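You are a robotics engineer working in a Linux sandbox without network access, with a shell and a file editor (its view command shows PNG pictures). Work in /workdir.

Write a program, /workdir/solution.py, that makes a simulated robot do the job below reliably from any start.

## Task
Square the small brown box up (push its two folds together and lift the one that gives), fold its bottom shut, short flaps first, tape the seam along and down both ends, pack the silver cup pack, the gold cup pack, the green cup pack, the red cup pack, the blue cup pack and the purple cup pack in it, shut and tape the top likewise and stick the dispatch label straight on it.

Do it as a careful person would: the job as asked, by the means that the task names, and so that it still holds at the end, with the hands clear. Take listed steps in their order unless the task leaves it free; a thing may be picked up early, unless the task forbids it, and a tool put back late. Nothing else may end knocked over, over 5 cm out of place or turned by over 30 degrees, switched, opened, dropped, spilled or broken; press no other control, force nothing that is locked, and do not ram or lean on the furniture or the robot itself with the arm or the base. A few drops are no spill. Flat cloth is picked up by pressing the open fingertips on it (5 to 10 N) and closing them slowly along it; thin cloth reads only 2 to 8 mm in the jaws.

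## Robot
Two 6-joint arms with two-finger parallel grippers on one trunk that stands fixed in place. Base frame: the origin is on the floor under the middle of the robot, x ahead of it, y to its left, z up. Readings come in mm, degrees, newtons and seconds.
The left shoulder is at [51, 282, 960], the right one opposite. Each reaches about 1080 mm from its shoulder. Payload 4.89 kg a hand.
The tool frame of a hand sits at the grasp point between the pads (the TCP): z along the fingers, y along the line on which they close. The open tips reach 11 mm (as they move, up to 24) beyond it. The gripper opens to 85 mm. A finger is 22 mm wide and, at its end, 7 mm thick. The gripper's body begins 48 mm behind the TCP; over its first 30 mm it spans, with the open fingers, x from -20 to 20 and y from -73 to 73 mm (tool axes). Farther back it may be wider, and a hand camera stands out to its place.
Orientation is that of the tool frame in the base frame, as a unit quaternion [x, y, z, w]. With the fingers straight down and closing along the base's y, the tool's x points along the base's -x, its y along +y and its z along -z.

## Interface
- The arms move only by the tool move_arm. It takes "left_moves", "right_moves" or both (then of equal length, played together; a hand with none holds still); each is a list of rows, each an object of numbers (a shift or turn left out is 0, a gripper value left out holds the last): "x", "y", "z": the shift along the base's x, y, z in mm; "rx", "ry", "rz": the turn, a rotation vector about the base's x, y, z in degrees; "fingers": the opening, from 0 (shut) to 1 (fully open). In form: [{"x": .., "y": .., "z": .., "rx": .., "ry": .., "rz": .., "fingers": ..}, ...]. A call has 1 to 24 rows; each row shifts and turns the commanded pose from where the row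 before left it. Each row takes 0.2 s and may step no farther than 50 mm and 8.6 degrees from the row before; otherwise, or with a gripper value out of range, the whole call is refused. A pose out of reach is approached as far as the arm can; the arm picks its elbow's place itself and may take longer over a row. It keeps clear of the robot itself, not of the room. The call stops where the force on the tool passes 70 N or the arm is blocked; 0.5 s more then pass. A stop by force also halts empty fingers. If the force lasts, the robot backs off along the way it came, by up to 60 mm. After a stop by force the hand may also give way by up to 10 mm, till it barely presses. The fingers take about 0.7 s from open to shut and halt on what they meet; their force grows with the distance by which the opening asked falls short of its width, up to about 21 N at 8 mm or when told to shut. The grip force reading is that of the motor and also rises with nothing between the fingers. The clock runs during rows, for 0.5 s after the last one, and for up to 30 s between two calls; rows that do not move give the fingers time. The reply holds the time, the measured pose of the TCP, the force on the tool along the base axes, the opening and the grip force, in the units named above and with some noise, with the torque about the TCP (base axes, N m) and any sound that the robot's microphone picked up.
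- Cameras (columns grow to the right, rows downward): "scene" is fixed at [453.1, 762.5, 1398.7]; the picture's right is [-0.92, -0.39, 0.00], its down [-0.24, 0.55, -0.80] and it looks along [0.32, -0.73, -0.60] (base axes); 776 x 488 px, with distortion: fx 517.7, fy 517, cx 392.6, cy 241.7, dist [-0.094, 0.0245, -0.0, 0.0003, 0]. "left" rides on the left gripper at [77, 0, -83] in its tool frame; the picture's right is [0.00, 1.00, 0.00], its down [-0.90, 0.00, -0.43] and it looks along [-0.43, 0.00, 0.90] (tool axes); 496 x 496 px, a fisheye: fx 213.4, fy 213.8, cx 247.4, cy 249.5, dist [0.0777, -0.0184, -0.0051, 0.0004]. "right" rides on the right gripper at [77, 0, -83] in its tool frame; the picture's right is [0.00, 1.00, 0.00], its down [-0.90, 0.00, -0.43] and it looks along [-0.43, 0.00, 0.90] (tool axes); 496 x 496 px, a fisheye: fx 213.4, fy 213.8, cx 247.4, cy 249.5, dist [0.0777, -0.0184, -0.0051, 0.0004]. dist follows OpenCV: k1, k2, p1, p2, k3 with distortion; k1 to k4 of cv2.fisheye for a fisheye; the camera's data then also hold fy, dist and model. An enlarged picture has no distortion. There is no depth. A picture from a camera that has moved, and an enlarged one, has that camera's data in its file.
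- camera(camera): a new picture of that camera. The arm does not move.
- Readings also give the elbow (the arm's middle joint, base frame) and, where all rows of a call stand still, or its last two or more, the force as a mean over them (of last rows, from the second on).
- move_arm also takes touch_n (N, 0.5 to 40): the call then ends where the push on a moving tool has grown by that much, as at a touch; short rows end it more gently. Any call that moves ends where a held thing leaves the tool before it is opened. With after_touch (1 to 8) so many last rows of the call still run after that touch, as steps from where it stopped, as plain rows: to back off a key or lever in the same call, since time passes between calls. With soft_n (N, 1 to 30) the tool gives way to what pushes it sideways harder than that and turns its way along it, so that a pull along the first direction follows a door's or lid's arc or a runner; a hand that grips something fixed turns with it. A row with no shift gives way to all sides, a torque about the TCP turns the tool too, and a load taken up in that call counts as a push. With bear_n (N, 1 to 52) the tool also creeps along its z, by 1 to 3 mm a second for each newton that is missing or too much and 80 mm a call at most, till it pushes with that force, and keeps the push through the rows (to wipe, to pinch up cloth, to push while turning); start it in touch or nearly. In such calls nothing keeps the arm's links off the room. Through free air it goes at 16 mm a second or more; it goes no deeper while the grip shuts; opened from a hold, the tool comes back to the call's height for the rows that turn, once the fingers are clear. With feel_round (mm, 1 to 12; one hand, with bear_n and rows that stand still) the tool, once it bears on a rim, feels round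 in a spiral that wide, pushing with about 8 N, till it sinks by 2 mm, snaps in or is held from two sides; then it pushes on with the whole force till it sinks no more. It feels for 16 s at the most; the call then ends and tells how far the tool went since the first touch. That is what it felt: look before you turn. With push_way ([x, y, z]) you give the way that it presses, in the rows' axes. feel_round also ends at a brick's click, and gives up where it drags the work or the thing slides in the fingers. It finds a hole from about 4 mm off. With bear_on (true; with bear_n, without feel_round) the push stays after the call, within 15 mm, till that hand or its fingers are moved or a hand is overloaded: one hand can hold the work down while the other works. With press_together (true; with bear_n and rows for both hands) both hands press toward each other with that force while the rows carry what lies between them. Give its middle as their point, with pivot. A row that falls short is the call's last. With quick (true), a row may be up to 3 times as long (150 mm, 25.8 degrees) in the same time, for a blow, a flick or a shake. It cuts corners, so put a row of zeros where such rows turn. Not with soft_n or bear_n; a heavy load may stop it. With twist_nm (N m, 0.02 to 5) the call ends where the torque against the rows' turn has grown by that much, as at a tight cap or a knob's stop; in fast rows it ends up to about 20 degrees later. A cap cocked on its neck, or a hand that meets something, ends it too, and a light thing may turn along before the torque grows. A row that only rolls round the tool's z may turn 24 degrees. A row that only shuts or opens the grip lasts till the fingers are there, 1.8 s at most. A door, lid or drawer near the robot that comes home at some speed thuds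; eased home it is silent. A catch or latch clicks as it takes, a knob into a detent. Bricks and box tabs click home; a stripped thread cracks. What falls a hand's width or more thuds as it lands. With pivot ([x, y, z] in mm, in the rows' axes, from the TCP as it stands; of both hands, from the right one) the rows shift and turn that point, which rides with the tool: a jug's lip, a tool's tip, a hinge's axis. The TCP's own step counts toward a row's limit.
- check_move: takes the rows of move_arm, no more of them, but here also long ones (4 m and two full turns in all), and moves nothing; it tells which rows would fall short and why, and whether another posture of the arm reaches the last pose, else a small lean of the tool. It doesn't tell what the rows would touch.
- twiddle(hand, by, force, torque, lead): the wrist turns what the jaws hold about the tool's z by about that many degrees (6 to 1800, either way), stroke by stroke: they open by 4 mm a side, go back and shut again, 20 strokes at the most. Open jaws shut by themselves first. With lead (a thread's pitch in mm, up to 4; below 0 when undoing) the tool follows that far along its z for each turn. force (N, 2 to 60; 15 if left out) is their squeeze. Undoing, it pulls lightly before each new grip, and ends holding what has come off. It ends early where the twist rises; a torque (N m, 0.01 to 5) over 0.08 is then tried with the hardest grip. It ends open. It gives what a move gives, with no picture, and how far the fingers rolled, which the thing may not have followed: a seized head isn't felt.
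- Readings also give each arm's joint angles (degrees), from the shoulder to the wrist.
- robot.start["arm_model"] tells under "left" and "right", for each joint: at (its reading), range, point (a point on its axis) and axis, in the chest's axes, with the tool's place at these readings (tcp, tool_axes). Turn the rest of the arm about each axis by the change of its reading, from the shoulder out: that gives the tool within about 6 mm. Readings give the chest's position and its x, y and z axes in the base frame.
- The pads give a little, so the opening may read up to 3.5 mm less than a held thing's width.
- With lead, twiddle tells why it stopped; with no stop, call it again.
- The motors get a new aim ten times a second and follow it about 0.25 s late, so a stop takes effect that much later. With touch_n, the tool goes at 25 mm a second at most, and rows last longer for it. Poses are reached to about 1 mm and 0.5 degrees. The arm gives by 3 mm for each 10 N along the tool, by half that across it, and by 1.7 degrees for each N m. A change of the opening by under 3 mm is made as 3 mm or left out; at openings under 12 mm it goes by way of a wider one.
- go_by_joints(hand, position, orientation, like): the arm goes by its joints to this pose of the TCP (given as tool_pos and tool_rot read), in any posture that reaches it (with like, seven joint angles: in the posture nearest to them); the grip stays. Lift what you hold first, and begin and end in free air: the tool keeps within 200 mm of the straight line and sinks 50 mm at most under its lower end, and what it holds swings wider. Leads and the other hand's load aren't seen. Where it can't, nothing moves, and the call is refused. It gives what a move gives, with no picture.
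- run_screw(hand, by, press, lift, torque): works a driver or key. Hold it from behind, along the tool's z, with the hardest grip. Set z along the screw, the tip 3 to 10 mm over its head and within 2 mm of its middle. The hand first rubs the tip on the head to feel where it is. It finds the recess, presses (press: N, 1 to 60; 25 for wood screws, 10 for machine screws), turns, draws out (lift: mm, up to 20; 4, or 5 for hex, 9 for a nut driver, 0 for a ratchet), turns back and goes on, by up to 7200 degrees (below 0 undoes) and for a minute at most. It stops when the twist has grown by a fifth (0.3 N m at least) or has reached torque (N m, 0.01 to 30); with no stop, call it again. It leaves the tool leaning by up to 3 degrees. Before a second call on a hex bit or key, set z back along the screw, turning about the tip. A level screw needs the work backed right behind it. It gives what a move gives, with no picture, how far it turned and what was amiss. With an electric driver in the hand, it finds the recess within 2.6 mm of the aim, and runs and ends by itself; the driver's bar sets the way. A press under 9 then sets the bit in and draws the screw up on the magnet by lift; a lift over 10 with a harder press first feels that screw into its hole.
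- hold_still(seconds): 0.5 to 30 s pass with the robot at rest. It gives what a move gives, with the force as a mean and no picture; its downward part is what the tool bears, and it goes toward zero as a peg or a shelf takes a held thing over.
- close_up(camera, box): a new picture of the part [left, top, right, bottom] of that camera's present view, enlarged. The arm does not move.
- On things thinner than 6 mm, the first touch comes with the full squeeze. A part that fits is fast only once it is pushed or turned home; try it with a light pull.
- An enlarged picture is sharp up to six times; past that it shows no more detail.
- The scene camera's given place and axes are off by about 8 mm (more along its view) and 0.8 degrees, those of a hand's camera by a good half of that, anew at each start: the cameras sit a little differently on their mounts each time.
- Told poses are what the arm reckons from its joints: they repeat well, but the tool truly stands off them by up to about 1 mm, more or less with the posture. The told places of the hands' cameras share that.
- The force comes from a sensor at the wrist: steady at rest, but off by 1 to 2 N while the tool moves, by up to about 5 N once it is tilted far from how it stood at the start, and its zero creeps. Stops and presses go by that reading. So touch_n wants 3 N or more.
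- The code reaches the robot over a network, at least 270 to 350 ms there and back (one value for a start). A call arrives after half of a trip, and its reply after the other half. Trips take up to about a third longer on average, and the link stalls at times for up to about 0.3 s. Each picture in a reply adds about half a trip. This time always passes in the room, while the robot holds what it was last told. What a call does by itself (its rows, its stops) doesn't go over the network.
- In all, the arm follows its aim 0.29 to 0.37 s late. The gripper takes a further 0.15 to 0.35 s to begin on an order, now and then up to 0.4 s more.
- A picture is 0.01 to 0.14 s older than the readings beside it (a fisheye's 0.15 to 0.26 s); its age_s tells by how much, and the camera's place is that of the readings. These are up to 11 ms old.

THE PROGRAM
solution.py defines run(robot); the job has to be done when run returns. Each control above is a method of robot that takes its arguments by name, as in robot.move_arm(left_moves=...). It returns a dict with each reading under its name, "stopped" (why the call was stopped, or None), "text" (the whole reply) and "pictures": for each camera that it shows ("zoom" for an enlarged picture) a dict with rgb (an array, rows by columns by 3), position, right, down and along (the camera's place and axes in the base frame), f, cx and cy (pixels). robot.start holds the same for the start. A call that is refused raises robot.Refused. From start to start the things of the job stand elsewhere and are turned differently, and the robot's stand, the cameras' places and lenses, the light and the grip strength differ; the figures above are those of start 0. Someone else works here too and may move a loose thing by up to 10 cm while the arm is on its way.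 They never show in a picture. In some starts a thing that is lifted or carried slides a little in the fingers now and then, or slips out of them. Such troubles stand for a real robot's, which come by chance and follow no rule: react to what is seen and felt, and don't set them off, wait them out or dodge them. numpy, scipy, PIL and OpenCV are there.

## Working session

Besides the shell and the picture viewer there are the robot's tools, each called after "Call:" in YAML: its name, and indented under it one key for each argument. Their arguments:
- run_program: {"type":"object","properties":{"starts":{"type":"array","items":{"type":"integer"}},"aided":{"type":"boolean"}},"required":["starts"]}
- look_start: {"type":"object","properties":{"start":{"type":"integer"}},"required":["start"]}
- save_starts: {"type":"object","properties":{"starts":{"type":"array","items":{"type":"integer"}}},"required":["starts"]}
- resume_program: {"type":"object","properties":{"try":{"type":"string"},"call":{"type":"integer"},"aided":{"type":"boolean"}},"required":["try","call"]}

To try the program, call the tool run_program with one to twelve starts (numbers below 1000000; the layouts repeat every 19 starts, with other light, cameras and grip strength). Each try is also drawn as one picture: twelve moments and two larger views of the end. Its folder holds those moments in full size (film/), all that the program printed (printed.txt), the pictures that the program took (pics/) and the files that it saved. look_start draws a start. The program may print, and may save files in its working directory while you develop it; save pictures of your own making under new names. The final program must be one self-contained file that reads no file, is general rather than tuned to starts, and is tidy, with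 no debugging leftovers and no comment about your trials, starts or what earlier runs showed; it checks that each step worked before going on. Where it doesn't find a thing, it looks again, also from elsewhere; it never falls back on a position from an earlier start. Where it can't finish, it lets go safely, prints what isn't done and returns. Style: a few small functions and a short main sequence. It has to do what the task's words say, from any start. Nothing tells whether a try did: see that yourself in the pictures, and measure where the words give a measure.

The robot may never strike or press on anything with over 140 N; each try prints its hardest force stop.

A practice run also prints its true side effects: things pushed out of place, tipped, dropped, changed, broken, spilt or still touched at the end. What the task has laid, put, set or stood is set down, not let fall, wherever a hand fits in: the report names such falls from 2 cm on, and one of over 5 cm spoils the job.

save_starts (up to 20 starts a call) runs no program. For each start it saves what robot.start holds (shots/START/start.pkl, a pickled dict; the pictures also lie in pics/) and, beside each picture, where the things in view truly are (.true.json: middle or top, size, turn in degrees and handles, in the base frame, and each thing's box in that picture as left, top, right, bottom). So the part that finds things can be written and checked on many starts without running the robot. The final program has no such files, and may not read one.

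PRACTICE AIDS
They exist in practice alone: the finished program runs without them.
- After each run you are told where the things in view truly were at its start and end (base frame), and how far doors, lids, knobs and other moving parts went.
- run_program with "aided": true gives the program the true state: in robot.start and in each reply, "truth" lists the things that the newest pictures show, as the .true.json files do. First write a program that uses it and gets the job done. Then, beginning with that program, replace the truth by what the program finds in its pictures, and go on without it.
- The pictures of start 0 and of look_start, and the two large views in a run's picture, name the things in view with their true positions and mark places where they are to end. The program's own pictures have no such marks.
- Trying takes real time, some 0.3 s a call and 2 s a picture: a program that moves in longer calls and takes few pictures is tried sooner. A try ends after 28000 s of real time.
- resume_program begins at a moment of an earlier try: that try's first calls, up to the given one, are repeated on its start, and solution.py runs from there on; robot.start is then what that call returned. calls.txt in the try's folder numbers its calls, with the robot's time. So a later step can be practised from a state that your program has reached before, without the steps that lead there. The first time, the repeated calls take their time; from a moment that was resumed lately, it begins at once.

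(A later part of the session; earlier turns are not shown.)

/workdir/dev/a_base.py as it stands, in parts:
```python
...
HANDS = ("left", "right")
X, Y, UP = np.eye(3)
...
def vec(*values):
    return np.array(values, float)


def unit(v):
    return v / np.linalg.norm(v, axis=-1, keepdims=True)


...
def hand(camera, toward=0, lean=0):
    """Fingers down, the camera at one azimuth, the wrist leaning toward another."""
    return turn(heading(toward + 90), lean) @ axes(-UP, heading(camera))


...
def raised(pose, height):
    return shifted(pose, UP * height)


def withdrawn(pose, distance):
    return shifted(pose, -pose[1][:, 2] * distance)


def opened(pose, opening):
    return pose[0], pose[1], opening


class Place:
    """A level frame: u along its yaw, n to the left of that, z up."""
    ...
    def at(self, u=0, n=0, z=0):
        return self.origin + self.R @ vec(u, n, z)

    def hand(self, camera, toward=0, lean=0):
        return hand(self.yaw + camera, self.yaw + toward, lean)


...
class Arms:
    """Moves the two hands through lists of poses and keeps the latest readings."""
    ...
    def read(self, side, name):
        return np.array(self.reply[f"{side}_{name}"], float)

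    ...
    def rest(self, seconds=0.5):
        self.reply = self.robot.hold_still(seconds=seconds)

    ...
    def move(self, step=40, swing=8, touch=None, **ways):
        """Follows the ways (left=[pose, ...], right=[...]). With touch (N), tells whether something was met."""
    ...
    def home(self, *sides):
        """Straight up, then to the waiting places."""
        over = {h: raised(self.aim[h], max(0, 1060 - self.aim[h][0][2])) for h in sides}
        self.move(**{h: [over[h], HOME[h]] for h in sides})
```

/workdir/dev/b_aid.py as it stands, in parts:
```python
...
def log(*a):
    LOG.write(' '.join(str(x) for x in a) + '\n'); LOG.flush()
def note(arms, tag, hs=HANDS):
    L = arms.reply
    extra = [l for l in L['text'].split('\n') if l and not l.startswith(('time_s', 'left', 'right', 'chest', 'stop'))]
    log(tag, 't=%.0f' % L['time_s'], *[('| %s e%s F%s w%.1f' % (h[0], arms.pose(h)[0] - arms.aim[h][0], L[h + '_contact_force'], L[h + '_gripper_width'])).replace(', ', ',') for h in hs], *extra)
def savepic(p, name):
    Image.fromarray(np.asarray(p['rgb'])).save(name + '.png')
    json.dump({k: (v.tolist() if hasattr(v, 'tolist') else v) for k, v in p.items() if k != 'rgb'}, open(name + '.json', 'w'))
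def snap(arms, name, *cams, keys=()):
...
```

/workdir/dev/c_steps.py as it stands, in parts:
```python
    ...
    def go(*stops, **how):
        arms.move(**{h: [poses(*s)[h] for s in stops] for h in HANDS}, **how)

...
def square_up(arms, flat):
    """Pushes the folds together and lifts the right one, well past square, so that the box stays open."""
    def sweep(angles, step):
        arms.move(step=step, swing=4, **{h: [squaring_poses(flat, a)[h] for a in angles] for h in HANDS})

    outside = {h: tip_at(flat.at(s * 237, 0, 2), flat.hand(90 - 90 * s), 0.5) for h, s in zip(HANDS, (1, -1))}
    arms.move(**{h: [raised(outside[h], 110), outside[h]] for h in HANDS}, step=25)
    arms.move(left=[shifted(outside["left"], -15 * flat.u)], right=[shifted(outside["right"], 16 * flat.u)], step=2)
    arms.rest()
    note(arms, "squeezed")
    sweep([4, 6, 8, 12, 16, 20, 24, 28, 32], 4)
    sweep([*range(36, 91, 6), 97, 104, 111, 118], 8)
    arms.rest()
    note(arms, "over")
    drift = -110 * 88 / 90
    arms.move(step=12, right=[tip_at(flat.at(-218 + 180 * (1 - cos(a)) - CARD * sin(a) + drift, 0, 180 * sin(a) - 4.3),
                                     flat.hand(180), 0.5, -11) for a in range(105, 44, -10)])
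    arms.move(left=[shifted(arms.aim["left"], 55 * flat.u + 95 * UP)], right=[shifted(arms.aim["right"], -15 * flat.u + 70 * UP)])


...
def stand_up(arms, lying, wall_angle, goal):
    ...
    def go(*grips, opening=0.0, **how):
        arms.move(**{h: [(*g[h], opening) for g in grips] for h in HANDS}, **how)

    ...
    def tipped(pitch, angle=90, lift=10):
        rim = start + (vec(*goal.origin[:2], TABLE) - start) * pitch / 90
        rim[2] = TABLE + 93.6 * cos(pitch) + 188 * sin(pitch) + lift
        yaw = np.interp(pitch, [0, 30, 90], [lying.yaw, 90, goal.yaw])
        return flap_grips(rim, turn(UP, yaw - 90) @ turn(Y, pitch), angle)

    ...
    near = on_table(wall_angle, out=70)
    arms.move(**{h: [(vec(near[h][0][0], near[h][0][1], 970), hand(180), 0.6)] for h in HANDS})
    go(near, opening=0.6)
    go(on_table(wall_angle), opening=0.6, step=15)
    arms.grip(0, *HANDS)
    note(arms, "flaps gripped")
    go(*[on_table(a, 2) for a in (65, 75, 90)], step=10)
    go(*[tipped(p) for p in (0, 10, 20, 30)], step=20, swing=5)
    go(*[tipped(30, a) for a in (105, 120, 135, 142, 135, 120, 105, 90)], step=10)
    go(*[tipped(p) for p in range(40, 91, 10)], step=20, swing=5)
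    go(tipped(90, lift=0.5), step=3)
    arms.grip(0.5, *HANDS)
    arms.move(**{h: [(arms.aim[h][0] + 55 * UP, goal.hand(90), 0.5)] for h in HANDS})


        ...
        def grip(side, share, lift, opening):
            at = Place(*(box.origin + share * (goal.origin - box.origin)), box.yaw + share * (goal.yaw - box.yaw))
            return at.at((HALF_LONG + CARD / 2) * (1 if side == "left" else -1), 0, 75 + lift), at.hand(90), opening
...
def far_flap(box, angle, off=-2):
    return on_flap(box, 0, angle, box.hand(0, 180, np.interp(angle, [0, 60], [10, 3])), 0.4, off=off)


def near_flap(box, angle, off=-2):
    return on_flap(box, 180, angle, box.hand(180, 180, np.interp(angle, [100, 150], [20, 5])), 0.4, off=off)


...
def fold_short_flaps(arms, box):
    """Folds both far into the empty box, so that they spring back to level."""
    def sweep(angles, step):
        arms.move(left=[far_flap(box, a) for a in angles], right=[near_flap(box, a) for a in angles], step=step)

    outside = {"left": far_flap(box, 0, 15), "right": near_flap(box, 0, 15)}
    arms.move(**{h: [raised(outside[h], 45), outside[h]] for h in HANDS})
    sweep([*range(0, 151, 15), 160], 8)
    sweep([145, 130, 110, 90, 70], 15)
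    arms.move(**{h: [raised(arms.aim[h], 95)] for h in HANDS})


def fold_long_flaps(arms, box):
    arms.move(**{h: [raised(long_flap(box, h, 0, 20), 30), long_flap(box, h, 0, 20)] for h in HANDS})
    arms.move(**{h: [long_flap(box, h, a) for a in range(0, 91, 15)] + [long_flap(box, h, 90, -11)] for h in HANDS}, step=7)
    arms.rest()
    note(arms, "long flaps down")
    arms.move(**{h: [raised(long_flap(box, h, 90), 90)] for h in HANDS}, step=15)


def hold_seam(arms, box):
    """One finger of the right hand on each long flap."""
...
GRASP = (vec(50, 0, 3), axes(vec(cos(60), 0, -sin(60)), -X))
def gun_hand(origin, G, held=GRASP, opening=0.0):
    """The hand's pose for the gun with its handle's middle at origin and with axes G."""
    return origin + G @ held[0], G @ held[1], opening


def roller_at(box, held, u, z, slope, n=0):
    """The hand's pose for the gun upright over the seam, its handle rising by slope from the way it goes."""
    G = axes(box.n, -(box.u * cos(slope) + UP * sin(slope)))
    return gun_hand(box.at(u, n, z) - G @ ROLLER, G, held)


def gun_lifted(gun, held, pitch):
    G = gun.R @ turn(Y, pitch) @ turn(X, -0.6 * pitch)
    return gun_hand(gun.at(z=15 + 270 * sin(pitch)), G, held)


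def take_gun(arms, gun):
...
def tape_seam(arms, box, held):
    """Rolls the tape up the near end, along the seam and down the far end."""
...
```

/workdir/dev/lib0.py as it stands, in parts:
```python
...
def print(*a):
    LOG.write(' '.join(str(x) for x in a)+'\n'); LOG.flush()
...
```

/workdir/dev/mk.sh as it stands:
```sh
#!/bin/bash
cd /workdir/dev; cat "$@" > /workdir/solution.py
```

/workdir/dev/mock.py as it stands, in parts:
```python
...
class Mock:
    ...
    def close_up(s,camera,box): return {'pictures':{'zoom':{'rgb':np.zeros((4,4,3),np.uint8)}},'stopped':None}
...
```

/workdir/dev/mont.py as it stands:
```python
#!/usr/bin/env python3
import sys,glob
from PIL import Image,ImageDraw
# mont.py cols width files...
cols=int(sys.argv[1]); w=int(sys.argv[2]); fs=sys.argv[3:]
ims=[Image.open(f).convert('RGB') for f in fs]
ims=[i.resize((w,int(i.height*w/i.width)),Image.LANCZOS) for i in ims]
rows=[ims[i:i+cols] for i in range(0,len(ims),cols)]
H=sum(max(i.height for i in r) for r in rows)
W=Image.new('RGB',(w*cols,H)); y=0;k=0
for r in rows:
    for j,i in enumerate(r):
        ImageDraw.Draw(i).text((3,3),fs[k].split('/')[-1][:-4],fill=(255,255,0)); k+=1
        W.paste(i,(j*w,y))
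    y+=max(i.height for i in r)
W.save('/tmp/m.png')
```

```bash
cd /workdir/dev; cat > m2.py <<'E'


def run(robot):
    arms = Arms(robot)
    box = Place(705, 150, 932, 36)
    def sweep(angles, step=8):
        arms.move(left=[far_flap(box, a) for a in angles], right=[near_flap(box, a) for a in angles], step=step)
    outside = {"left": far_flap(box, 0, 15), "right": near_flap(box, 0, 15)}
    arms.move(**{h: [raised(outside[h], 45), outside[h]] for h in HANDS})
    sweep(range(0, 106, 15)); snap(arms, 'a105', 'left'); note(arms, '')
    for dwell in (0, 4, 20):
        sweep([60, 75, 90, 105])
        if dwell: arms.rest(dwell); note(arms, 'dwell')
        sweep([90, 75, 60, 40], 15); snap(arms, 'r%d' % dwell, 'left')
    arms.rest(10); snap(arms, 'later', 'left')
    for dwell in (0, 5):
        sweep([*range(60, 151, 15), 160])
        if dwell: arms.rest(dwell); note(arms, 'dwell'); snap(arms, 'max', 'left')
        sweep([145, 130, 110, 90, 70], 15); snap(arms, 's%d' % dwell, 'left')
    arms.rest(10); snap(arms, 'later2', 'left')
E
./mk.sh a_base.py b_aid.py c_steps.py m2.py
```

```text
(no output)
```

Call:
resume_program:
  try: "018_start20"
  call: 41
  aided: true

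```text
start 20: the program ran to its end; ended at 191 s after 26 calls; force stops 0; side effects: none; picture: runs/019_start20/film.png
truly, at the start (base frame, mm): small brown box middle [765.0, 290.0, 742.0], turned -90.0 degrees; silver cup pack middle [615.0, -101.0, 774.0], turned -43.0 degrees; small brown box inside top [720.0, 290.0, 833.0], turned -90.0 degrees; gold cup pack middle [734.0, -74.0, 774.0], turned -174.0 degrees; green cup pack middle [830.0, -95.0, 774.0], turned -81.0 degrees; red cup pack middle [652.0, -217.0, 774.0], turned -124.0 degrees; blue cup pack middle [813.0, -228.0, 774.0], turned 87.0 degrees; purple cup pack middle [910.0, -250.0, 774.0], turned -121.0 degrees; dispatch label middle [940.0, -130.0, 815.0], turned -90.0 degrees; small brown box back bottom flap middle [669.0, 110.0, 752.0], turned to 0.0 degrees (shut 90.0, open 0.0); small brown box front bottom flap middle [669.0, 290.0, 742.0], turned to 0.0 degrees (shut 90.0, open 0.0); small brown box left bottom flap middle [673.0, 330.0, 749.0], turned to 0.0 degrees (shut 90.0, open 0.0); small brown box right bottom flap middle [673.0, 70.0, 745.0], turned to -0.0 degrees (shut 90.0, open 0.0); small brown box back wall middle [765.0, 110.0, 752.0], turned to 178.0 degrees (shut 90.0, open 0.0); label feeder middle [966.0, -130.0, 777.0], turned -90.0 degrees; small brown box left wall middle [765.0, 330.0, 749.0], turned to 2.0 degrees (shut 90.0, open 0.0)
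truly, at the end (base frame, mm): small brown box middle [650.0, 225.0, 881.0], turned -144.0 degrees; silver cup pack middle [615.0, -101.0, 774.0], turned -43.0 degrees; small brown box inside top [704.0, 151.0, 926.0], turned -144.0 degrees; gold cup pack middle [734.0, -74.0, 774.0], turned -174.0 degrees; green cup pack middle [830.0, -95.0, 774.0], turned -81.0 degrees; red cup pack middle [652.0, -217.0, 774.0], turned -124.0 degrees; blue cup pack middle [813.0, -228.0, 774.0], turned 87.0 degrees; purple cup pack middle [910.0, -250.0, 774.0], turned -121.0 degrees; dispatch label middle [940.0, -130.0, 815.0], turned -90.0 degrees; small brown box right bottom flap middle [634.0, 98.0, 925.0], turned to 93.9 degrees (shut 90.0, open 0.0); small brown box left bottom flap middle [772.0, 202.0, 924.0], turned to 95.1 degrees (shut 90.0, open 0.0); small brown box right wall middle [597.0, 72.0, 881.0], turned to 88.8 degrees (shut 90.0, open 0.0); small brown box left wall middle [809.0, 229.0, 881.0], turned to 88.8 degrees (shut 90.0, open 0.0); small brown box front bottom flap middle [650.0, 225.0, 978.0], turned to 0.0 degrees (shut 90.0, open 0.0); small brown box back bottom flap middle [756.0, 75.0, 978.0], turned to 0.0 degrees (shut 90.0, open 0.0); small brown box back wall middle [756.0, 75.0, 881.0], turned to 91.2 degrees (shut 90.0, open 0.0)
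truly, parts that move: small brown box back bottom flap turns from 90 (shut) to 0 (open) degrees: 0 at the start, 0 to 0 on the way, 0 at the end; small brown box front bottom flap turns from 90 (shut) to 0 (open) degrees: 0 at the start, 0 to 0 on the way, 0 at the end; small brown box left bottom flap turns from 90 (shut) to 0 (open) degrees: 0 at the start, -0.2 to 156.8 on the way, 95.1 at the end; small brown box right bottom flap turns from 90 (shut) to 0 (open) degrees: -0 at the start, -0 to 155 on the way, 93.9 at the end; small brown box back wall turns from 90 (shut) to 0 (open) degrees: 178 at the start, 55.3 to 178 on the way, 91.2 at the end; small brown box left wall turns from 90 (shut) to 0 (open) degrees: 2 at the start, 2 to 124.7 on the way, 88.8 at the end; small brown box left top flap turns from 90 (shut) to 0 (open) degrees: 0 at the start, 0 to 0 on the way, -0 at the end; small brown box right top flap turns from 90 (shut) to 0 (open) degrees: -0 at the start, -0 to -0 on the way, 0 at the end
```

```bash
cd /workdir/runs/019*; cut -c1-130 log.txt
```

```text
   a105 bbf=0.0 bw=90.5 fbf=0.0 lbf=100.3 lw=89.5 rbf=101.0 rw=89.5 | in [705.0, 150.0, 926.0] -144.0 | front [651.0, 224.0, 881.0
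 t=102 | l e[-1.5 -1.7  2.5] F[-2.6,-2.3,4.9] w34.0 | r e[1.7 0.2 3. ] F[1.5,0.1,4.8] w34.0
   r0 bbf=0.0 bw=90.7 fbf=0.0 lbf=55.1 lw=89.3 rbf=55.4 rw=89.3 | in [704.0, 150.0, 926.0] -144.0 | front [651.0, 224.0, 881.0] -1
dwell t=117 | l e[-1.1 -0.6  1.9] F[-3.2,-1.3,4.0] w34.0 | r e[0.9 0.6 1.8] F[0.5,-1.3,4.5] w34.0
   r4 bbf=0.0 bw=91.0 fbf=0.0 lbf=59.6 lw=89.0 rbf=60.2 rw=89.0 | in [704.0, 151.0, 926.0] -144.0 | front [650.0, 225.0, 881.0] -1
dwell t=144 | l e[-1.1  0.2  1.8] F[-3.0,-0.6,4.3] w34.0 | r e[0.8 0.1 1.6] F[-1.2,-1.1,4.3] w34.0
   r20 bbf=0.0 bw=91.2 fbf=0.0 lbf=60.8 lw=88.8 rbf=61.1 rw=88.8 | in [704.0, 151.0, 926.0] -144.0 | front [650.0, 225.0, 881.0] -
   later bbf=0.0 bw=91.2 fbf=0.0 lbf=60.8 lw=88.8 rbf=61.1 rw=88.8 | in [704.0, 151.0, 926.0] -144.0 | front [650.0, 225.0, 881.0]
   s0 bbf=0.0 bw=91.2 fbf=0.0 lbf=82.9 lw=88.8 rbf=81.1 rw=88.8 | in [704.0, 151.0, 926.0] -144.0 | front [650.0, 225.0, 881.0] -1
dwell t=176 | l e[-1.4  1.1  2.2] F[-2.8,-1.5,2.5] w34.0 | r e[0.  0.8 0.5] F[1.1,0.4,3.4] w34.0
   max bbf=0.0 bw=91.2 lbf=156.8 ltf=-0.0 lw=88.8 rbf=155.0 rtf=0.0 | in [704.0, 152.0, 926.0] -144.0 | front [650.0, 225.0, 881.0
   s5 bbf=0.0 bw=91.2 fbf=0.0 lbf=95.1 lw=88.8 rbf=93.9 rw=88.8 | in [704.0, 151.0, 926.0] -144.0 | front [650.0, 225.0, 881.0] -1
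   later2 bbf=0.0 bw=91.2 fbf=0.0 lbf=95.1 lw=88.8 rbf=93.9 rw=88.8 | in [704.0, 151.0, 926.0] -144.0 | front [650.0, 225.0, 881.0
```

```bash
cd /workdir/dev
./py - <<'E'
s=open('c_steps.py').read()
s=s.replace('''    sweep([*range(0, 151, 15), 160], 8)
''','''    sweep([*range(0, 151, 15), 160], 8)
    arms.rest(5)
''')
s=s.replace('''    arms.rest()
    note(arms, "over")''','''    arms.rest(4)
    note(arms, "over")''')
s=s.replace('''    go(*[tipped(30, a) for a in (105, 120, 135, 142, 135, 120, 105, 90)], step=10)
''','''    go(*[tipped(30, a) for a in (105, 120, 135, 142)], step=10)
    arms.rest(3)
    go(*[tipped(30, a) for a in (135, 120, 105, 90)], step=10)
''')
open('c_steps.py','w').write(s)
E
cat > m3.py <<'E'


def run(robot):
    arms = Arms(robot)
    work = Place(705, 150, 932, 36)
    fold_short_flaps(arms, work)
    snap(arms, 'e', 'scene', 'left')
    fold_long_flaps(arms, work)
    snap(arms, 'f', 'scene', 'left', 'right')
    arms.home('left')
    hold_seam(arms, work)
    snap(arms, 'g', 'scene', 'left')
    held = take_gun(arms, Place(694, 541, 769, -10))
    tape_seam(arms, work, held)
    snap(arms, 'h', 'scene', 'left', 'right', keys=['gun'])
    def roll(*stops, step=3):
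        arms.move(left=[roller_at(work, held, *s) for s in stops], step=step, swing=3)
        arms.rest()
        note(arms, "roll %s" % (stops[-1],), ['left'])
    roll((141, -55, 44))
    roll((142, -55, 52))
    roll((144, -55, 60))
    roll((147, -55, 70))
    snap(arms, 'i', 'scene', 'left', keys=['gun'])
    roll((160, -55, 70))
    roll((185, -45, 70), step=6)
    snap(arms, 'j', 'scene', 'left', keys=['gun'])
E
./mk.sh a_base.py b_aid.py c_steps.py m3.py
```

```text
(no output)
```

Call:
resume_program:
  try: "018_start20"
  call: 41
  aided: true

```text
start 20: the program ran to its end; ended at 232 s after 63 calls; force stops 0; side effects: cups carton back bottom is still touched; cups tape gun is still touched; picture: runs/020_start20/film.png
truly, at the start (base frame, mm): small brown box middle [765.0, 290.0, 742.0], turned -90.0 degrees; silver cup pack middle [615.0, -101.0, 774.0], turned -43.0 degrees; small brown box inside top [720.0, 290.0, 833.0], turned -90.0 degrees; gold cup pack middle [734.0, -74.0, 774.0], turned -174.0 degrees; green cup pack middle [830.0, -95.0, 774.0], turned -81.0 degrees; red cup pack middle [652.0, -217.0, 774.0], turned -124.0 degrees; blue cup pack middle [813.0, -228.0, 774.0], turned 87.0 degrees; purple cup pack middle [910.0, -250.0, 774.0], turned -121.0 degrees; dispatch label middle [940.0, -130.0, 815.0], turned -90.0 degrees; small brown box back bottom flap middle [669.0, 110.0, 752.0], turned to 0.0 degrees (shut 90.0, open 0.0); small brown box front bottom flap middle [669.0, 290.0, 742.0], turned to 0.0 degrees (shut 90.0, open 0.0); small brown box left bottom flap middle [673.0, 330.0, 749.0], turned to 0.0 degrees (shut 90.0, open 0.0); small brown box right bottom flap middle [673.0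, 70.0, 745.0], turned to -0.0 degrees (shut 90.0, open 0.0); small brown box back wall middle [765.0, 110.0, 752.0], turned to 178.0 degrees (shut 90.0, open 0.0); label feeder middle [966.0, -130.0, 777.0], turned -90.0 degrees; small brown box left wall middle [765.0, 330.0, 749.0], turned to 2.0 degrees (shut 90.0, open 0.0)
truly, at the end (base frame, mm): small brown box middle [651.0, 224.0, 881.0], turned -144.0 degrees; small brown box inside top [706.0, 150.0, 926.0], turned -144.0 degrees; gold cup pack middle [734.0, -74.0, 774.0], turned -174.0 degrees; green cup pack middle [830.0, -95.0, 774.0], turned -81.0 degrees; red cup pack middle [652.0, -217.0, 774.0], turned -124.0 degrees; blue cup pack middle [813.0, -228.0, 774.0], turned 87.0 degrees; purple cup pack middle [910.0, -250.0, 774.0], turned -121.0 degrees; dispatch label middle [940.0, -130.0, 815.0], turned -90.0 degrees; small brown box back bottom flap middle [730.0, 110.0, 932.0], turned to 90.3 degrees (shut 90.0, open 0.0); red tape gun middle [854.0, 255.0, 1040.0], turned -148.0 degrees; small brown box back wall middle [757.0, 73.0, 881.0], turned to 91.4 degrees (shut 90.0, open 0.0); small brown box right bottom flap middle [635.0, 97.0, 926.0], turned to 92.4 degrees (shut 90.0, open 0.0); small brown box front bottom flap middle [678.0, 187.0, 932.0], turned to 90.4 degrees (shut 90.0, open 0.0); small brown box right wall middle [598.0, 70.0, 881.0], turned to 88.6 degrees (shut 90.0, open 0.0); small brown box left wall middle [810.0, 227.0, 881.0], turned to 88.6 degrees (shut 90.0, open 0.0); small brown box back top flap middle [756.0, 74.0, 785.0], turned to 1.0 degrees (shut 90.0, open 0.0)
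truly, parts that move: small brown box back bottom flap turns from 90 (shut) to 0 (open) degrees: 0 at the start, 0 to 90.4 on the way, 90.3 at the end; small brown box front bottom flap turns from 90 (shut) to 0 (open) degrees: 0 at the start, 0 to 90.4 on the way, 90.4 at the end; small brown box left bottom flap turns from 90 (shut) to 0 (open) degrees: 0 at the start, 0 to 155.2 on the way, 93 at the end; small brown box right bottom flap turns from 90 (shut) to 0 (open) degrees: -0 at the start, -0 to 154.3 on the way, 92.4 at the end; small brown box back wall turns from 90 (shut) to 0 (open) degrees: 178 at the start, 89.6 to 178 on the way, 91.4 at the end; small brown box left wall turns from 90 (shut) to 0 (open) degrees: 2 at the start, 2 to 90.4 on the way, 88.6 at the end; small brown box right wall turns from 90 (shut) to 0 (open) degrees: 90.4 at the start, 88.4 to 90.4 on the way, 88.6 at the end; small brown box right top flap turns from 90 (shut) to 0 (open) degrees: 0 at the start, 0 to 0 on the way, 0 at the end
```

```bash
cd /workdir/runs/020*; cut -c1-200 log.txt; tail -42 calls.txt | tr '\n' ';'
```

```text
   e bbf=0.0 bw=90.3 fbf=0.0 lbf=93.1 ltf=-0.0 lw=89.7 rbf=92.5 rtf=0.0 rw=89.7 | in [704.0, 150.0, 926.0] -144.0 | front [651.0, 224.0, 881.0] -144.0 90
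long flaps down t=126 | l e[ 1.2 -0.4  7.9] F[2.2,-4.5,15.8] w34.4 | r e[-2.3  0.3  5.3] F[-5.6,-0.5,9.3] w26.8
   f bbf=48.4 btf=-0.1 bw=91.2 fbf=48.9 ftf=1.4 lbf=93.1 lw=88.8 rbf=92.4 rw=88.8 | in [704.0, 151.0, 926.0] -144.0 | front [650.0, 225.0, 881.0] -144.0 90
seam held t=141 | l e[-0.2  0.3  0.2] F[-0.5,0.2,-0.1] w85.1 | r e[ 0.6 -0.9  6.6] F[-3.2,-3.3,14.7] w86.8
   g bbf=90.3 bw=91.5 fbf=90.1 lbf=93.1 ltf=-0.0 lw=88.5 rbf=92.4 rw=88.5 | in [706.0, 151.0, 926.0] -144.0 | front [652.0, 225.0, 881.0] -144.0 90
gun up t=155 | l e[-0.7  0.4  0.8] F[1.0,-0.2,-4.1] w22.0 | r e[ 1.  -0.9  6.5] F[-2.5,-3.5,14.9] w86.8
roll (-175, -55, 110) t=165 | l e[-0.7 -1.2  0.6] F[1.2,-0.5,-3.3] w22.0 | r e[ 1.2 -1.   6.6] F[-1.6,-2.6,14.7] w86.8
roll (-139.6, 4, 110) t=171 | l e[-0.9 -1.7  0.5] F[1.6,-1.1,-3.8] w22.0 | r e[ 1.2 -1.   6.6] F[-1.6,-2.9,14.3] w86.8
roll (-100, 9, 105) t=177 | l e[-0.9 -0.7  1.3] F[1.4,-0.7,0.4] w22.0 | r e[ 1.2 -1.   6.6] F[-1.8,-2.9,14.6] w86.8
roll (120, 9, 42) t=195 | l e[-2.7 -1.5  1.5] F[2.9,-1.1,0.7] w22.3 | r e[0.2 0.1 6.6] F[-5.0,-3.3,16.0] w0.0
roll (140, -8, 35) t=200 | l e[-0.9 -0.7  0.8] F[6.7,0.7,-2.5] w22.0 | r e[ 0.2 -0.   6.6] F[-4.8,-3.6,16.1] w0.0
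roll (140, -55, 35) t=204 | l e[-1.2 -0.5  1.1] F[6.3,0.5,-3.0] w22.0 | r e[ 0.2 -0.   6.6] F[-4.9,-3.5,16.0] w0.0
   h bbf=90.3 btf=1.0 bw=91.6 fbf=90.3 lbf=93.0 lw=88.4 rbf=92.4 rtf=0.0 rw=88.4 | in [706.0, 150.0, 926.0] -144.0 | front [652.0, 224.0, 881.0] -144.0 90
    T red tape gun {'centre': [889.0, 283.0, 1002.0], 'size': [307.0, 125.0, 58.0], 'yaw': -145.0, 'tilt': 90, 'handles': [[959.0, 331.0, 1044.0]]}
roll (141, -55, 44) t=210 | l e[-2.  -1.7  0.9] F[5.5,1.1,-3.7] w22.0
roll (142, -55, 52) t=214 | l e[-1.9 -1.4  0.5] F[7.2,2.0,-2.2] w22.0
roll (144, -55, 60) t=218 | l e[-0.4  0.1  3.4] F[9.7,4.7,2.7] w22.3
roll (147, -55, 70) t=223 | l e[-0.1  0.9  7.6] F[13.0,6.8,11.2] w22.9
   i bbf=90.3 btf=1.0 bw=91.5 fbf=90.4 ftf=0.3 lbf=93.0 ltf=-0.0 lw=88.5 rbf=92.4 rtf=0.0 rw=88.5 | in [706.0, 150.0, 926.0] -144.0 | front None None None
    T red tape gun {'centre': [827.0, 238.0, 1035.0], 'size': [307.0, 125.0, 58.0], 'yaw': -147.0, 'tilt': 89, 'handles': [[861.0, 261.0, 1122.0]]}
roll (160, -55, 70) t=227 | l e[-1.5 -2.7  1.2] F[4.4,0.7,0.1] w22.3
roll (185, -45, 70) t=231 | l e[-2.1 -3.4  0.5] F[2.1,-0.7,-3.5] w22.3
   j bbf=90.3 btf=1.0 bw=91.4 fbf=90.4 lbf=93.0 lw=88.6 rbf=92.4 rw=88.6 | in [706.0, 150.0, 926.0] -144.0 | front [651.0, 224.0, 881.0] -144.0 90
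    T red tape gun {'centre': [854.0, 255.0, 1040.0], 'size': [307.0, 125.0, 58.0], 'yaw': -148.0, 'tilt': 89, 'handles': [[892.0, 280.0, 1124.0]]}
63 142.0 s camera;64 145.3 s move_arm;65 146.8 s move_arm;66 149.6 s move_arm;67 151.3 s move_arm;68 154.9 s move_arm;69 159.4 s move_arm;70 164.1 s move_arm;71 165.4 s hold_still;72 169.8 s move_arm;73 171.1 s hold_still;74 175.6 s move_arm;75 176.9 s hold_still;76 178.8 s move_arm;77 181.4 s move_arm;78 184.1 s move_arm;79 188.9 s move_arm;80 193.4 s move_arm;81 194.7 s hold_still;82 198.7 s move_arm;83 200.0 s hold_still;84 202.5 s move_arm;85 203.8 s hold_still;86 204.2 s camera;87 204.9 s camera;88 205.6 s camera;89 208.9 s move_arm;90 210.2 s hold_still;91 212.9 s move_arm;92 214.2 s hold_still;93 217.0 s move_arm;94 218.3 s hold_still;95 221.4 s move_arm;96 222.8 s hold_still;97 223.1 s camera;98 223.8 s camera;99 226.1 s move_arm;100 227.4 s hold_still;101 229.4 s move_arm;102 230.7 s hold_still;103 231.0 s camera;104 231.8 s camera;
```

```bash
cd /workdir/runs/020*; ./../../dev/py -c "
from PIL import Image
im=Image.open('film.png'); print(im.size); w,h=im.size
im.crop((0,h-int(w*0.32),w,h)).save('/tmp/m.png')"
```

```text
(1280, 1000)
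```

View /tmp/m.png

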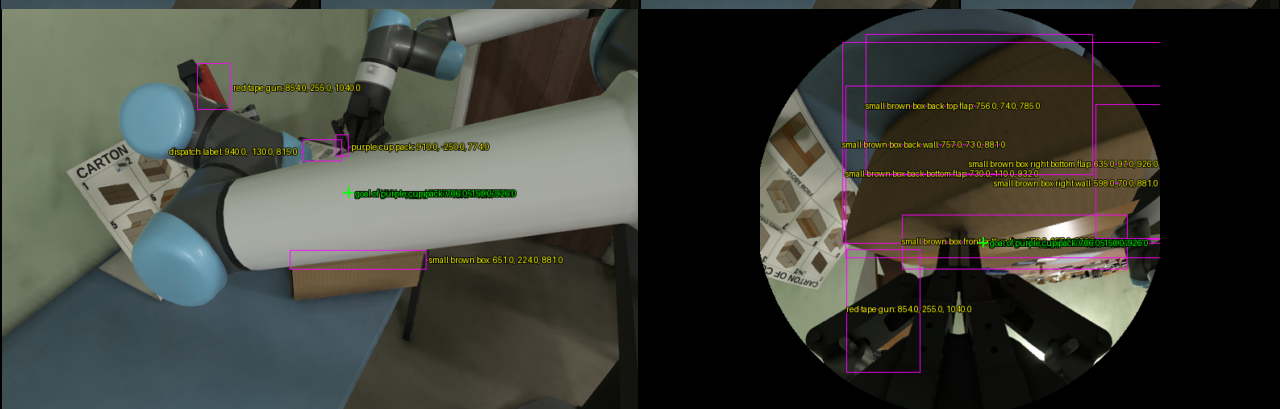

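```bash
cd /workdir/dev; cat >> b_aid.py <<'E'
class Tap:
    """logs stops and sounds of every call"""
    def __init__(s, r): s.r = r; s.start = r.start; s.Refused = r.Refused
    def __getattr__(s, n):
        def f(**k):
            r = getattr(s.r, n)(**k)
            extra = [l[:150] for l in r.get('text', '').split('\n') if l and not l.startswith(('time_s', 'left', 'right', 'chest', 'stop'))] if n not in ('camera', 'close_up') else []
            if r.get('stopped'): extra.append(r['stopped'][:90])
            if extra: log('   !', n, r.get('time_s'), *extra)
            return r
        return f
CAM = vec(77, 0, -83); CAMDIR = unit(vec(-0.43, 0, 0.90))
def eye_pose(eye, target, down, f=1.0):
    al = unit(target - eye); y = unit(np.cross(down, al))
    R = np.column_stack([y, np.cross(al, y), al]) @ np.column_stack([Y, np.cross(CAMDIR, Y), CAMDIR]).T
    return eye - R @ CAM, R, f
E
sed -i 's/, \*extra)$/)/' b_aid.py; sed -i "s/log('   !', n, r.get('time_s'))/log('   !', n, r.get('time_s'), *extra)/" b_aid.py
cat > m4.py <<'E'

MOCK_START={'left':roller_at(Place(705,150,932,36),GRASP,185,-45,70)[:2],'right':([731,92,960],hand(-89,-89,35))}
def run(robot):
    arms = Arms(Tap(robot)); arms.aim['left'] = opened(arms.aim['left'], 0)
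    work = Place(705, 150, 932, 36)
    arms.move(right=[raised(arms.aim['right'], 50), (vec(840, 60, 990), hand(-90, -110, 45), 1)])
    snap(arms, 'k', 'right')
    r = arms.robot.close_up(camera='right', box=[100, 150, 350, 400]); savepic(r['pictures']['zoom'], 'kz')
E
./mk.sh a_base.py b_aid.py c_steps.py m4.py; ./py mock.py
```

```text
1 r p[840  60 990] q[ 14  49  60 138  54 -66] step8 s5=0.81 clear 65 Lw3/fore
```

Call:
resume_program:
  try: "020_start20"
  call: 104

```text
start 20: the program ran to its end; ended at 235 s after 3 calls; force stops 0; side effects: cups tape gun is still touched; picture: runs/021_start20/film.png
truly, at the start (base frame, mm): small brown box middle [765.0, 290.0, 742.0], turned -90.0 degrees; silver cup pack middle [615.0, -101.0, 774.0], turned -43.0 degrees; small brown box inside top [720.0, 290.0, 833.0], turned -90.0 degrees; gold cup pack middle [734.0, -74.0, 774.0], turned -174.0 degrees; green cup pack middle [830.0, -95.0, 774.0], turned -81.0 degrees; red cup pack middle [652.0, -217.0, 774.0], turned -124.0 degrees; blue cup pack middle [813.0, -228.0, 774.0], turned 87.0 degrees; purple cup pack middle [910.0, -250.0, 774.0], turned -121.0 degrees; dispatch label middle [940.0, -130.0, 815.0], turned -90.0 degrees; small brown box back bottom flap middle [669.0, 110.0, 752.0], turned to 0.0 degrees (shut 90.0, open 0.0); small brown box front bottom flap middle [669.0, 290.0, 742.0], turned to 0.0 degrees (shut 90.0, open 0.0); small brown box left bottom flap middle [673.0, 330.0, 749.0], turned to 0.0 degrees (shut 90.0, open 0.0); small brown box right bottom flap middle [673.0, 70.0, 745.0], turned to -0.0 degrees (shut 90.0, open 0.0); small brown box back wall middle [765.0, 110.0, 752.0], turned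 to 178.0 degrees (shut 90.0, open 0.0); label feeder middle [966.0, -130.0, 777.0], turned -90.0 degrees; small brown box left wall middle [765.0, 330.0, 749.0], turned to 2.0 degrees (shut 90.0, open 0.0)
truly, at the end (base frame, mm): small brown box middle [651.0, 224.0, 881.0], turned -144.0 degrees; small brown box inside top [706.0, 150.0, 926.0], turned -144.0 degrees; gold cup pack middle [734.0, -74.0, 774.0], turned -174.0 degrees; green cup pack middle [830.0, -95.0, 774.0], turned -81.0 degrees; red cup pack middle [652.0, -217.0, 774.0], turned -124.0 degrees; blue cup pack middle [813.0, -228.0, 774.0], turned 87.0 degrees; purple cup pack middle [910.0, -250.0, 774.0], turned -121.0 degrees; dispatch label middle [940.0, -130.0, 815.0], turned -90.0 degrees; red tape gun middle [854.0, 256.0, 1039.0], turned -148.0 degrees; small brown box back bottom flap middle [730.0, 110.0, 932.0], turned to 90.3 degrees (shut 90.0, open 0.0); small brown box back wall middle [757.0, 73.0, 881.0], turned to 91.4 degrees (shut 90.0, open 0.0); small brown box left wall middle [810.0, 226.0, 881.0], turned to 88.6 degrees (shut 90.0, open 0.0); small brown box front bottom flap middle [678.0, 187.0, 932.0], turned to 90.4 degrees (shut 90.0, open 0.0); small brown box back top flap middle [756.0, 74.0, 785.0], turned to 1.1 degrees (shut 90.0, open 0.0); small brown box left top flap middle [810.0, 226.0, 789.0], turned to -0.0 degrees (shut 90.0, open 0.0); label feeder middle [966.0, -130.0, 777.0], turned -90.0 degrees
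truly, parts that move: small brown box back bottom flap turns from 90 (shut) to 0 (open) degrees: 0 at the start, 0 to 90.4 on the way, 90.3 at the end; small brown box front bottom flap turns from 90 (shut) to 0 (open) degrees: 0 at the start, 0 to 90.4 on the way, 90.4 at the end; small brown box left bottom flap turns from 90 (shut) to 0 (open) degrees: 0 at the start, 0 to 155.2 on the way, 93 at the end; small brown box right bottom flap turns from 90 (shut) to 0 (open) degrees: -0 at the start, -0 to 154.3 on the way, 92.4 at the end; small brown box back wall turns from 90 (shut) to 0 (open) degrees: 178 at the start, 89.6 to 178 on the way, 91.4 at the end; small brown box left wall turns from 90 (shut) to 0 (open) degrees: 2 at the start, 2 to 90.4 on the way, 88.6 at the end; small brown box right wall turns from 90 (shut) to 0 (open) degrees: 90.4 at the start, 88.4 to 90.4 on the way, 88.6 at the end; small brown box right top flap turns from 90 (shut) to 0 (open) degrees: 0 at the start, 0 to 0 on the way, 0 at the end
```

```bash
cd /workdir/runs/021*; cut -c1-200 log.txt; ../../dev/mont.py 2 500 k_r.png kz.png
```

```text
   k  | in None None | front None None None
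```

View /tmp/m.png

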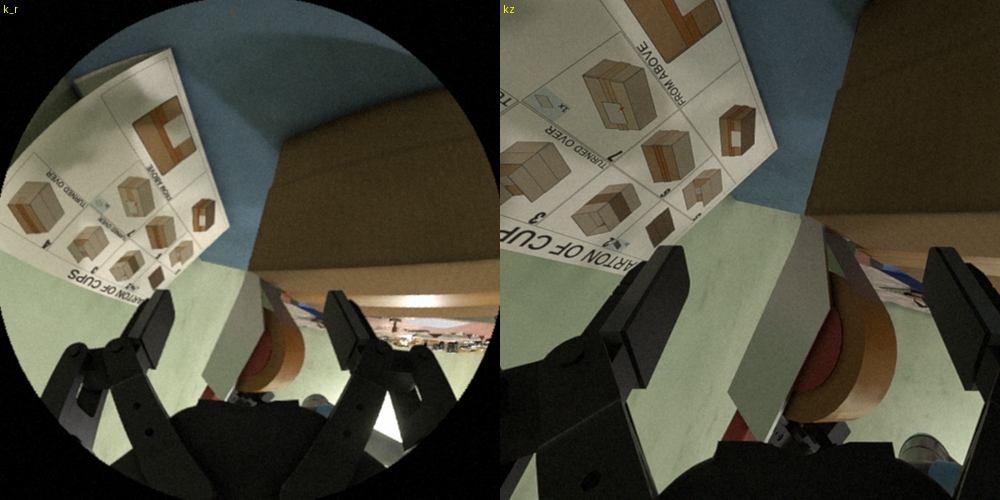

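```bash
cd /workdir/dev; cat >> c_steps.py <<'E'


def put_gun_back(arms, gun, held):
    arms.move(left=[gun_lifted(gun, held, p) for p in (45, 30, 15, 0)], step=25, swing=5)
    arms.move(left=[gun_hand(gun.at(z=-1), gun.R, held)], step=3)
    arms.rest()
    note(arms, "gun down")
    arms.grip(1, "left")
    arms.move(left=[withdrawn(arms.aim["left"], 110)])
E
cat > m4.py <<'E'

MOCK_START={'left':roller_at(Place(705,150,932,36),GRASP,185,-45,70)[:2],'right':([731,92,960],hand(-89,-89,35))}
def run(robot):
    arms = Arms(Tap(robot)); arms.aim['left'] = opened(arms.aim['left'], 0)
    work = Place(705, 150, 932, 36); gun = Place(694, 541, 769, -10)
    arms.move(right=[raised(arms.aim['right'], 50), (vec(840, 60, 990), hand(-90, -110, 45), 1)])
    arms.move(left=[roller_at(work, GRASP, 190, 40, 80)], step=10)
    r = arms.robot.close_up(camera='right', box=[150, 200, 350, 400]); savepic(r['pictures']['zoom'], 'kz')
    arms.move(left=[roller_at(work, GRASP, 150, 40, 85, 100), roller_at(work, GRASP, 20, 0, 85, 260)], step=20, swing=5)
    put_gun_back(arms, gun, GRASP)
    snap(arms, 'k', 'left', keys=['gun'])
    arms.home('left', 'right')
    arms.move(left=[eye_pose(work.at(-280, 120, 150), work.at(-130, 0, -30), UP)])
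    snap(arms, 'n', 'left')
    arms.home('left')
    arms.move(left=[eye_pose(work.at(200, 170, 170), work.at(130, 0, -30), UP)])
    snap(arms, 'o', 'left', 'scene')
E
./mk.sh a_base.py b_aid.py c_steps.py m4.py; ./py mock.py
```

```text
1 r p[840  60 990] q[ 14  49  60 138  54 -66] step8 s5=0.81 clear 65 Lw3/fore
2 l p[ 856  263 1162] q[-13  29  75 131  34 133] step1 s5=0.50 clear 65 Lw3/fore
3 l p[ 552  364 1121] q[-37 -14 121 100  30  87] step5 s5=0.50 clear 65 Lw3/fore
4 l p[686 493 986] q[-29  32  71  73  65  -1] step8 s5=0.51 clear 65 Lw3/fore
5 l p[743 532 787] q[-27  39 109 173  73 -33] step9 s5=0.92 clear 68 Lcam/table
6 l p[743 532 771] q[-27  41 109 175  73 -33] step0 s5=0.95 clear 52 Lcam/table
7 l p[743 532 771] q[-27  41 109 175  73 -33] step0 s5=0.95 clear 52 Lcam/table
8 l p[689 542 866] q[-30  25 117 166  71 -36] step5 s5=0.95 clear 68 Rw3/fore
9 l p[ 600  400 1100] q[-12   5  92  96  90 -27] step6 s5=0.95 r p[ 560 -120 1100] q[18 10 85 95 90 -2] step7 s5=0.81 clear 68 Rw3/fore
10 l p[ 510   78 1033] q[ 27   3 111 134  99  23] step6 s5=0.99 clear 73 Lw3/fore
11 l p[ 600  400 1100] q[-12   5  92  96  90 -27] step6 s5=0.99 clear 73 Lw3/fore
12 l p[ 790  310 1045] q[ -8  30  68 100  73 -84] step7 s5=0.96 clear 72 Lw3/fore
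```

Call:
resume_program:
  try: "020_start20"
  call: 104
  aided: true

```text
start 20: the program ran to its end; ended at 274 s after 18 calls; force stops 0; side effects: none; picture: runs/022_start20/film.png
truly, at the start (base frame, mm): small brown box middle [765.0, 290.0, 742.0], turned -90.0 degrees; silver cup pack middle [615.0, -101.0, 774.0], turned -43.0 degrees; small brown box inside top [720.0, 290.0, 833.0], turned -90.0 degrees; gold cup pack middle [734.0, -74.0, 774.0], turned -174.0 degrees; green cup pack middle [830.0, -95.0, 774.0], turned -81.0 degrees; red cup pack middle [652.0, -217.0, 774.0], turned -124.0 degrees; blue cup pack middle [813.0, -228.0, 774.0], turned 87.0 degrees; purple cup pack middle [910.0, -250.0, 774.0], turned -121.0 degrees; dispatch label middle [940.0, -130.0, 815.0], turned -90.0 degrees; small brown box back bottom flap middle [669.0, 110.0, 752.0], turned to 0.0 degrees (shut 90.0, open 0.0); small brown box front bottom flap middle [669.0, 290.0, 742.0], turned to 0.0 degrees (shut 90.0, open 0.0); small brown box left bottom flap middle [673.0, 330.0, 749.0], turned to 0.0 degrees (shut 90.0, open 0.0); small brown box right bottom flap middle [673.0, 70.0, 745.0], turned to -0.0 degrees (shut 90.0, open 0.0); small brown box back wall middle [765.0, 110.0, 752.0], turned to 178.0 degrees (shut 90.0, open 0.0); label feeder middle [966.0, -130.0, 777.0], turned -90.0 degrees; small brown box left wall middle [765.0, 330.0, 749.0], turned to 2.0 degrees (shut 90.0, open 0.0)
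truly, at the end (base frame, mm): small brown box middle [651.0, 224.0, 881.0], turned -144.0 degrees; silver cup pack middle [615.0, -101.0, 774.0], turned -43.0 degrees; small brown box inside top [706.0, 150.0, 926.0], turned -144.0 degrees; gold cup pack middle [734.0, -74.0, 774.0], turned -174.0 degrees; green cup pack middle [830.0, -95.0, 774.0], turned -81.0 degrees; red cup pack middle [652.0, -217.0, 774.0], turned -124.0 degrees; blue cup pack middle [813.0, -228.0, 774.0], turned 87.0 degrees; purple cup pack middle [910.0, -250.0, 774.0], turned -121.0 degrees; dispatch label middle [940.0, -130.0, 815.0], turned -90.0 degrees; small brown box left bottom flap middle [773.0, 200.0, 926.0], turned to 93.0 degrees (shut 90.0, open 0.0); small brown box left wall middle [810.0, 226.0, 881.0], turned to 88.6 degrees (shut 90.0, open 0.0); small brown box front bottom flap middle [678.0, 187.0, 932.0], turned to 90.4 degrees (shut 90.0, open 0.0); small brown box back bottom flap middle [730.0, 110.0, 932.0], turned to 90.3 degrees (shut 90.0, open 0.0); small brown box left top flap middle [810.0, 226.0, 789.0], turned to -0.0 degrees (shut 90.0, open 0.0); small brown box right bottom flap middle [635.0, 97.0, 926.0], turned to 92.4 degrees (shut 90.0, open 0.0); small brown box right wall middle [598.0, 70.0, 881.0], turned to 88.6 degrees (shut 90.0, open 0.0)
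truly, parts that move: small brown box back bottom flap turns from 90 (shut) to 0 (open) degrees: 0 at the start, 0 to 90.3 on the way, 90.3 at the end; small brown box front bottom flap turns from 90 (shut) to 0 (open) degrees: 0 at the start, 0 to 90.4 on the way, 90.4 at the end; small brown box left bottom flap turns from 90 (shut) to 0 (open) degrees: 0 at the start, 0 to 93 on the way, 93 at the end; small brown box right bottom flap turns from 90 (shut) to 0 (open) degrees: -0 at the start, -0 to 92.4 on the way, 92.4 at the end; small brown box back wall turns from 90 (shut) to 0 (open) degrees: 178 at the start, 91.4 to 178 on the way, 91.4 at the end; small brown box left wall turns from 90 (shut) to 0 (open) degrees: 2 at the start, 2 to 88.6 on the way, 88.6 at the end; small brown box right wall turns from 90 (shut) to 0 (open) degrees: 88.6 at the start, 88.6 to 88.6 on the way, 88.6 at the end; small brown box back top flap turns from 90 (shut) to 0 (open) degrees: 1 at the start, 1 to 1.1 on the way, 1.1 at the end
```

```bash
cd /workdir/runs/022*; cut -c1-200 log.txt; ../../dev/mont.py 3 450 kz.png n_l.png o_l.png
```

```text
gun down t=254 | l e[0.3 0.6 1.3] F[0.3,-0.5,1.0] w22.0 | r e[-0.3 -0.1 -6.9] F[-3.0,-3.9,2.2] w85.1
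   k bbf=90.3 btf=1.1 bw=91.4 fbf=90.4 ftf=0.3 ltf=-0.0 lw=88.6 rbf=92.4 rtf=0.0 rw=88.6 | in [706.0, 150.0, 926.0] -144.0 | front [651.0, 224.0, 881.0] -144.0 90
    T red tape gun {'centre': [790.0, 541.0, 769.0], 'size': [307.0, 125.0, 58.0], 'yaw': -11.0, 'tilt': 0, 'handles': [[695.0, 541.0, 769.0]]}
   n bbf=90.3 bw=91.4 fbf=90.4 ftf=0.3 rbf=92.4 rtf=0.0 rw=88.6 | in [706.0, 150.0, 926.0] -144.0 | front [651.0, 224.0, 881.0] -144.0 90
   o bbf=90.3 btf=1.1 bw=91.4 fbf=90.4 ftf=0.3 lbf=93.0 ltf=-0.0 lw=88.6 rbf=92.4 rtf=0.0 rw=88.6 | in [706.0, 150.0, 926.0] -144.0 | front [651.0, 224.0, 881.0] -144.0 90
```

View /tmp/m.png

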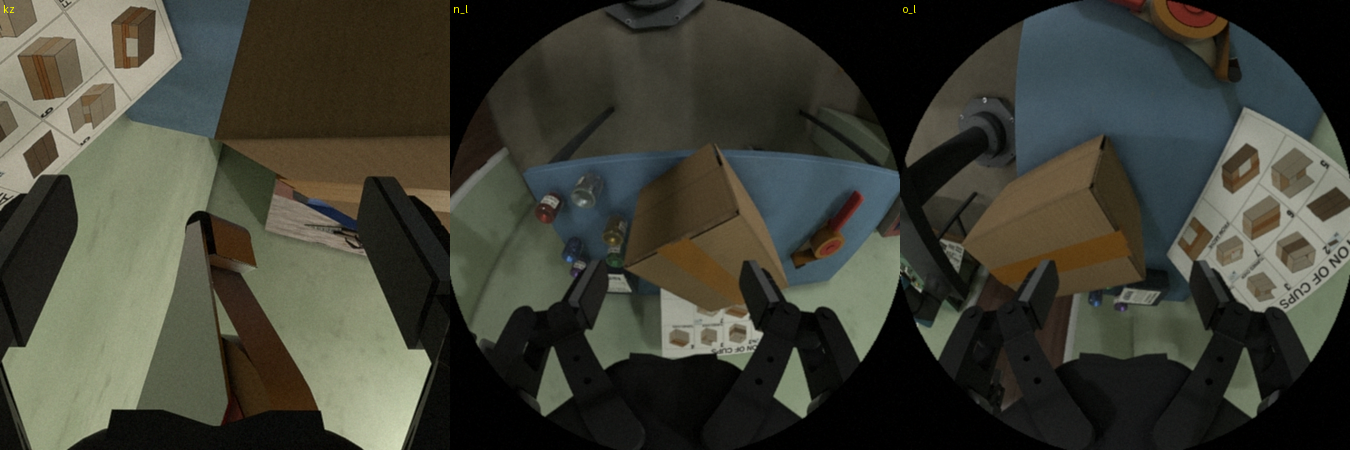

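```bash
cd /workdir/runs/022*; ../../dev/py -c "
from PIL import Image
a=Image.open('n_l.png').crop((180,140,380,340)).resize((600,600),Image.BICUBIC); b=Image.open('o_l.png').crop((100,140,300,340)).resize((600,600),Image.BICUBIC)
m=Image.new('RGB',(1200,600)); m.paste(a,(0,0)); m.paste(b,(600,0)); m.point(lambda v:min(255,v*1.6)).save('/tmp/m.png')"
```

```text
(no output)
```

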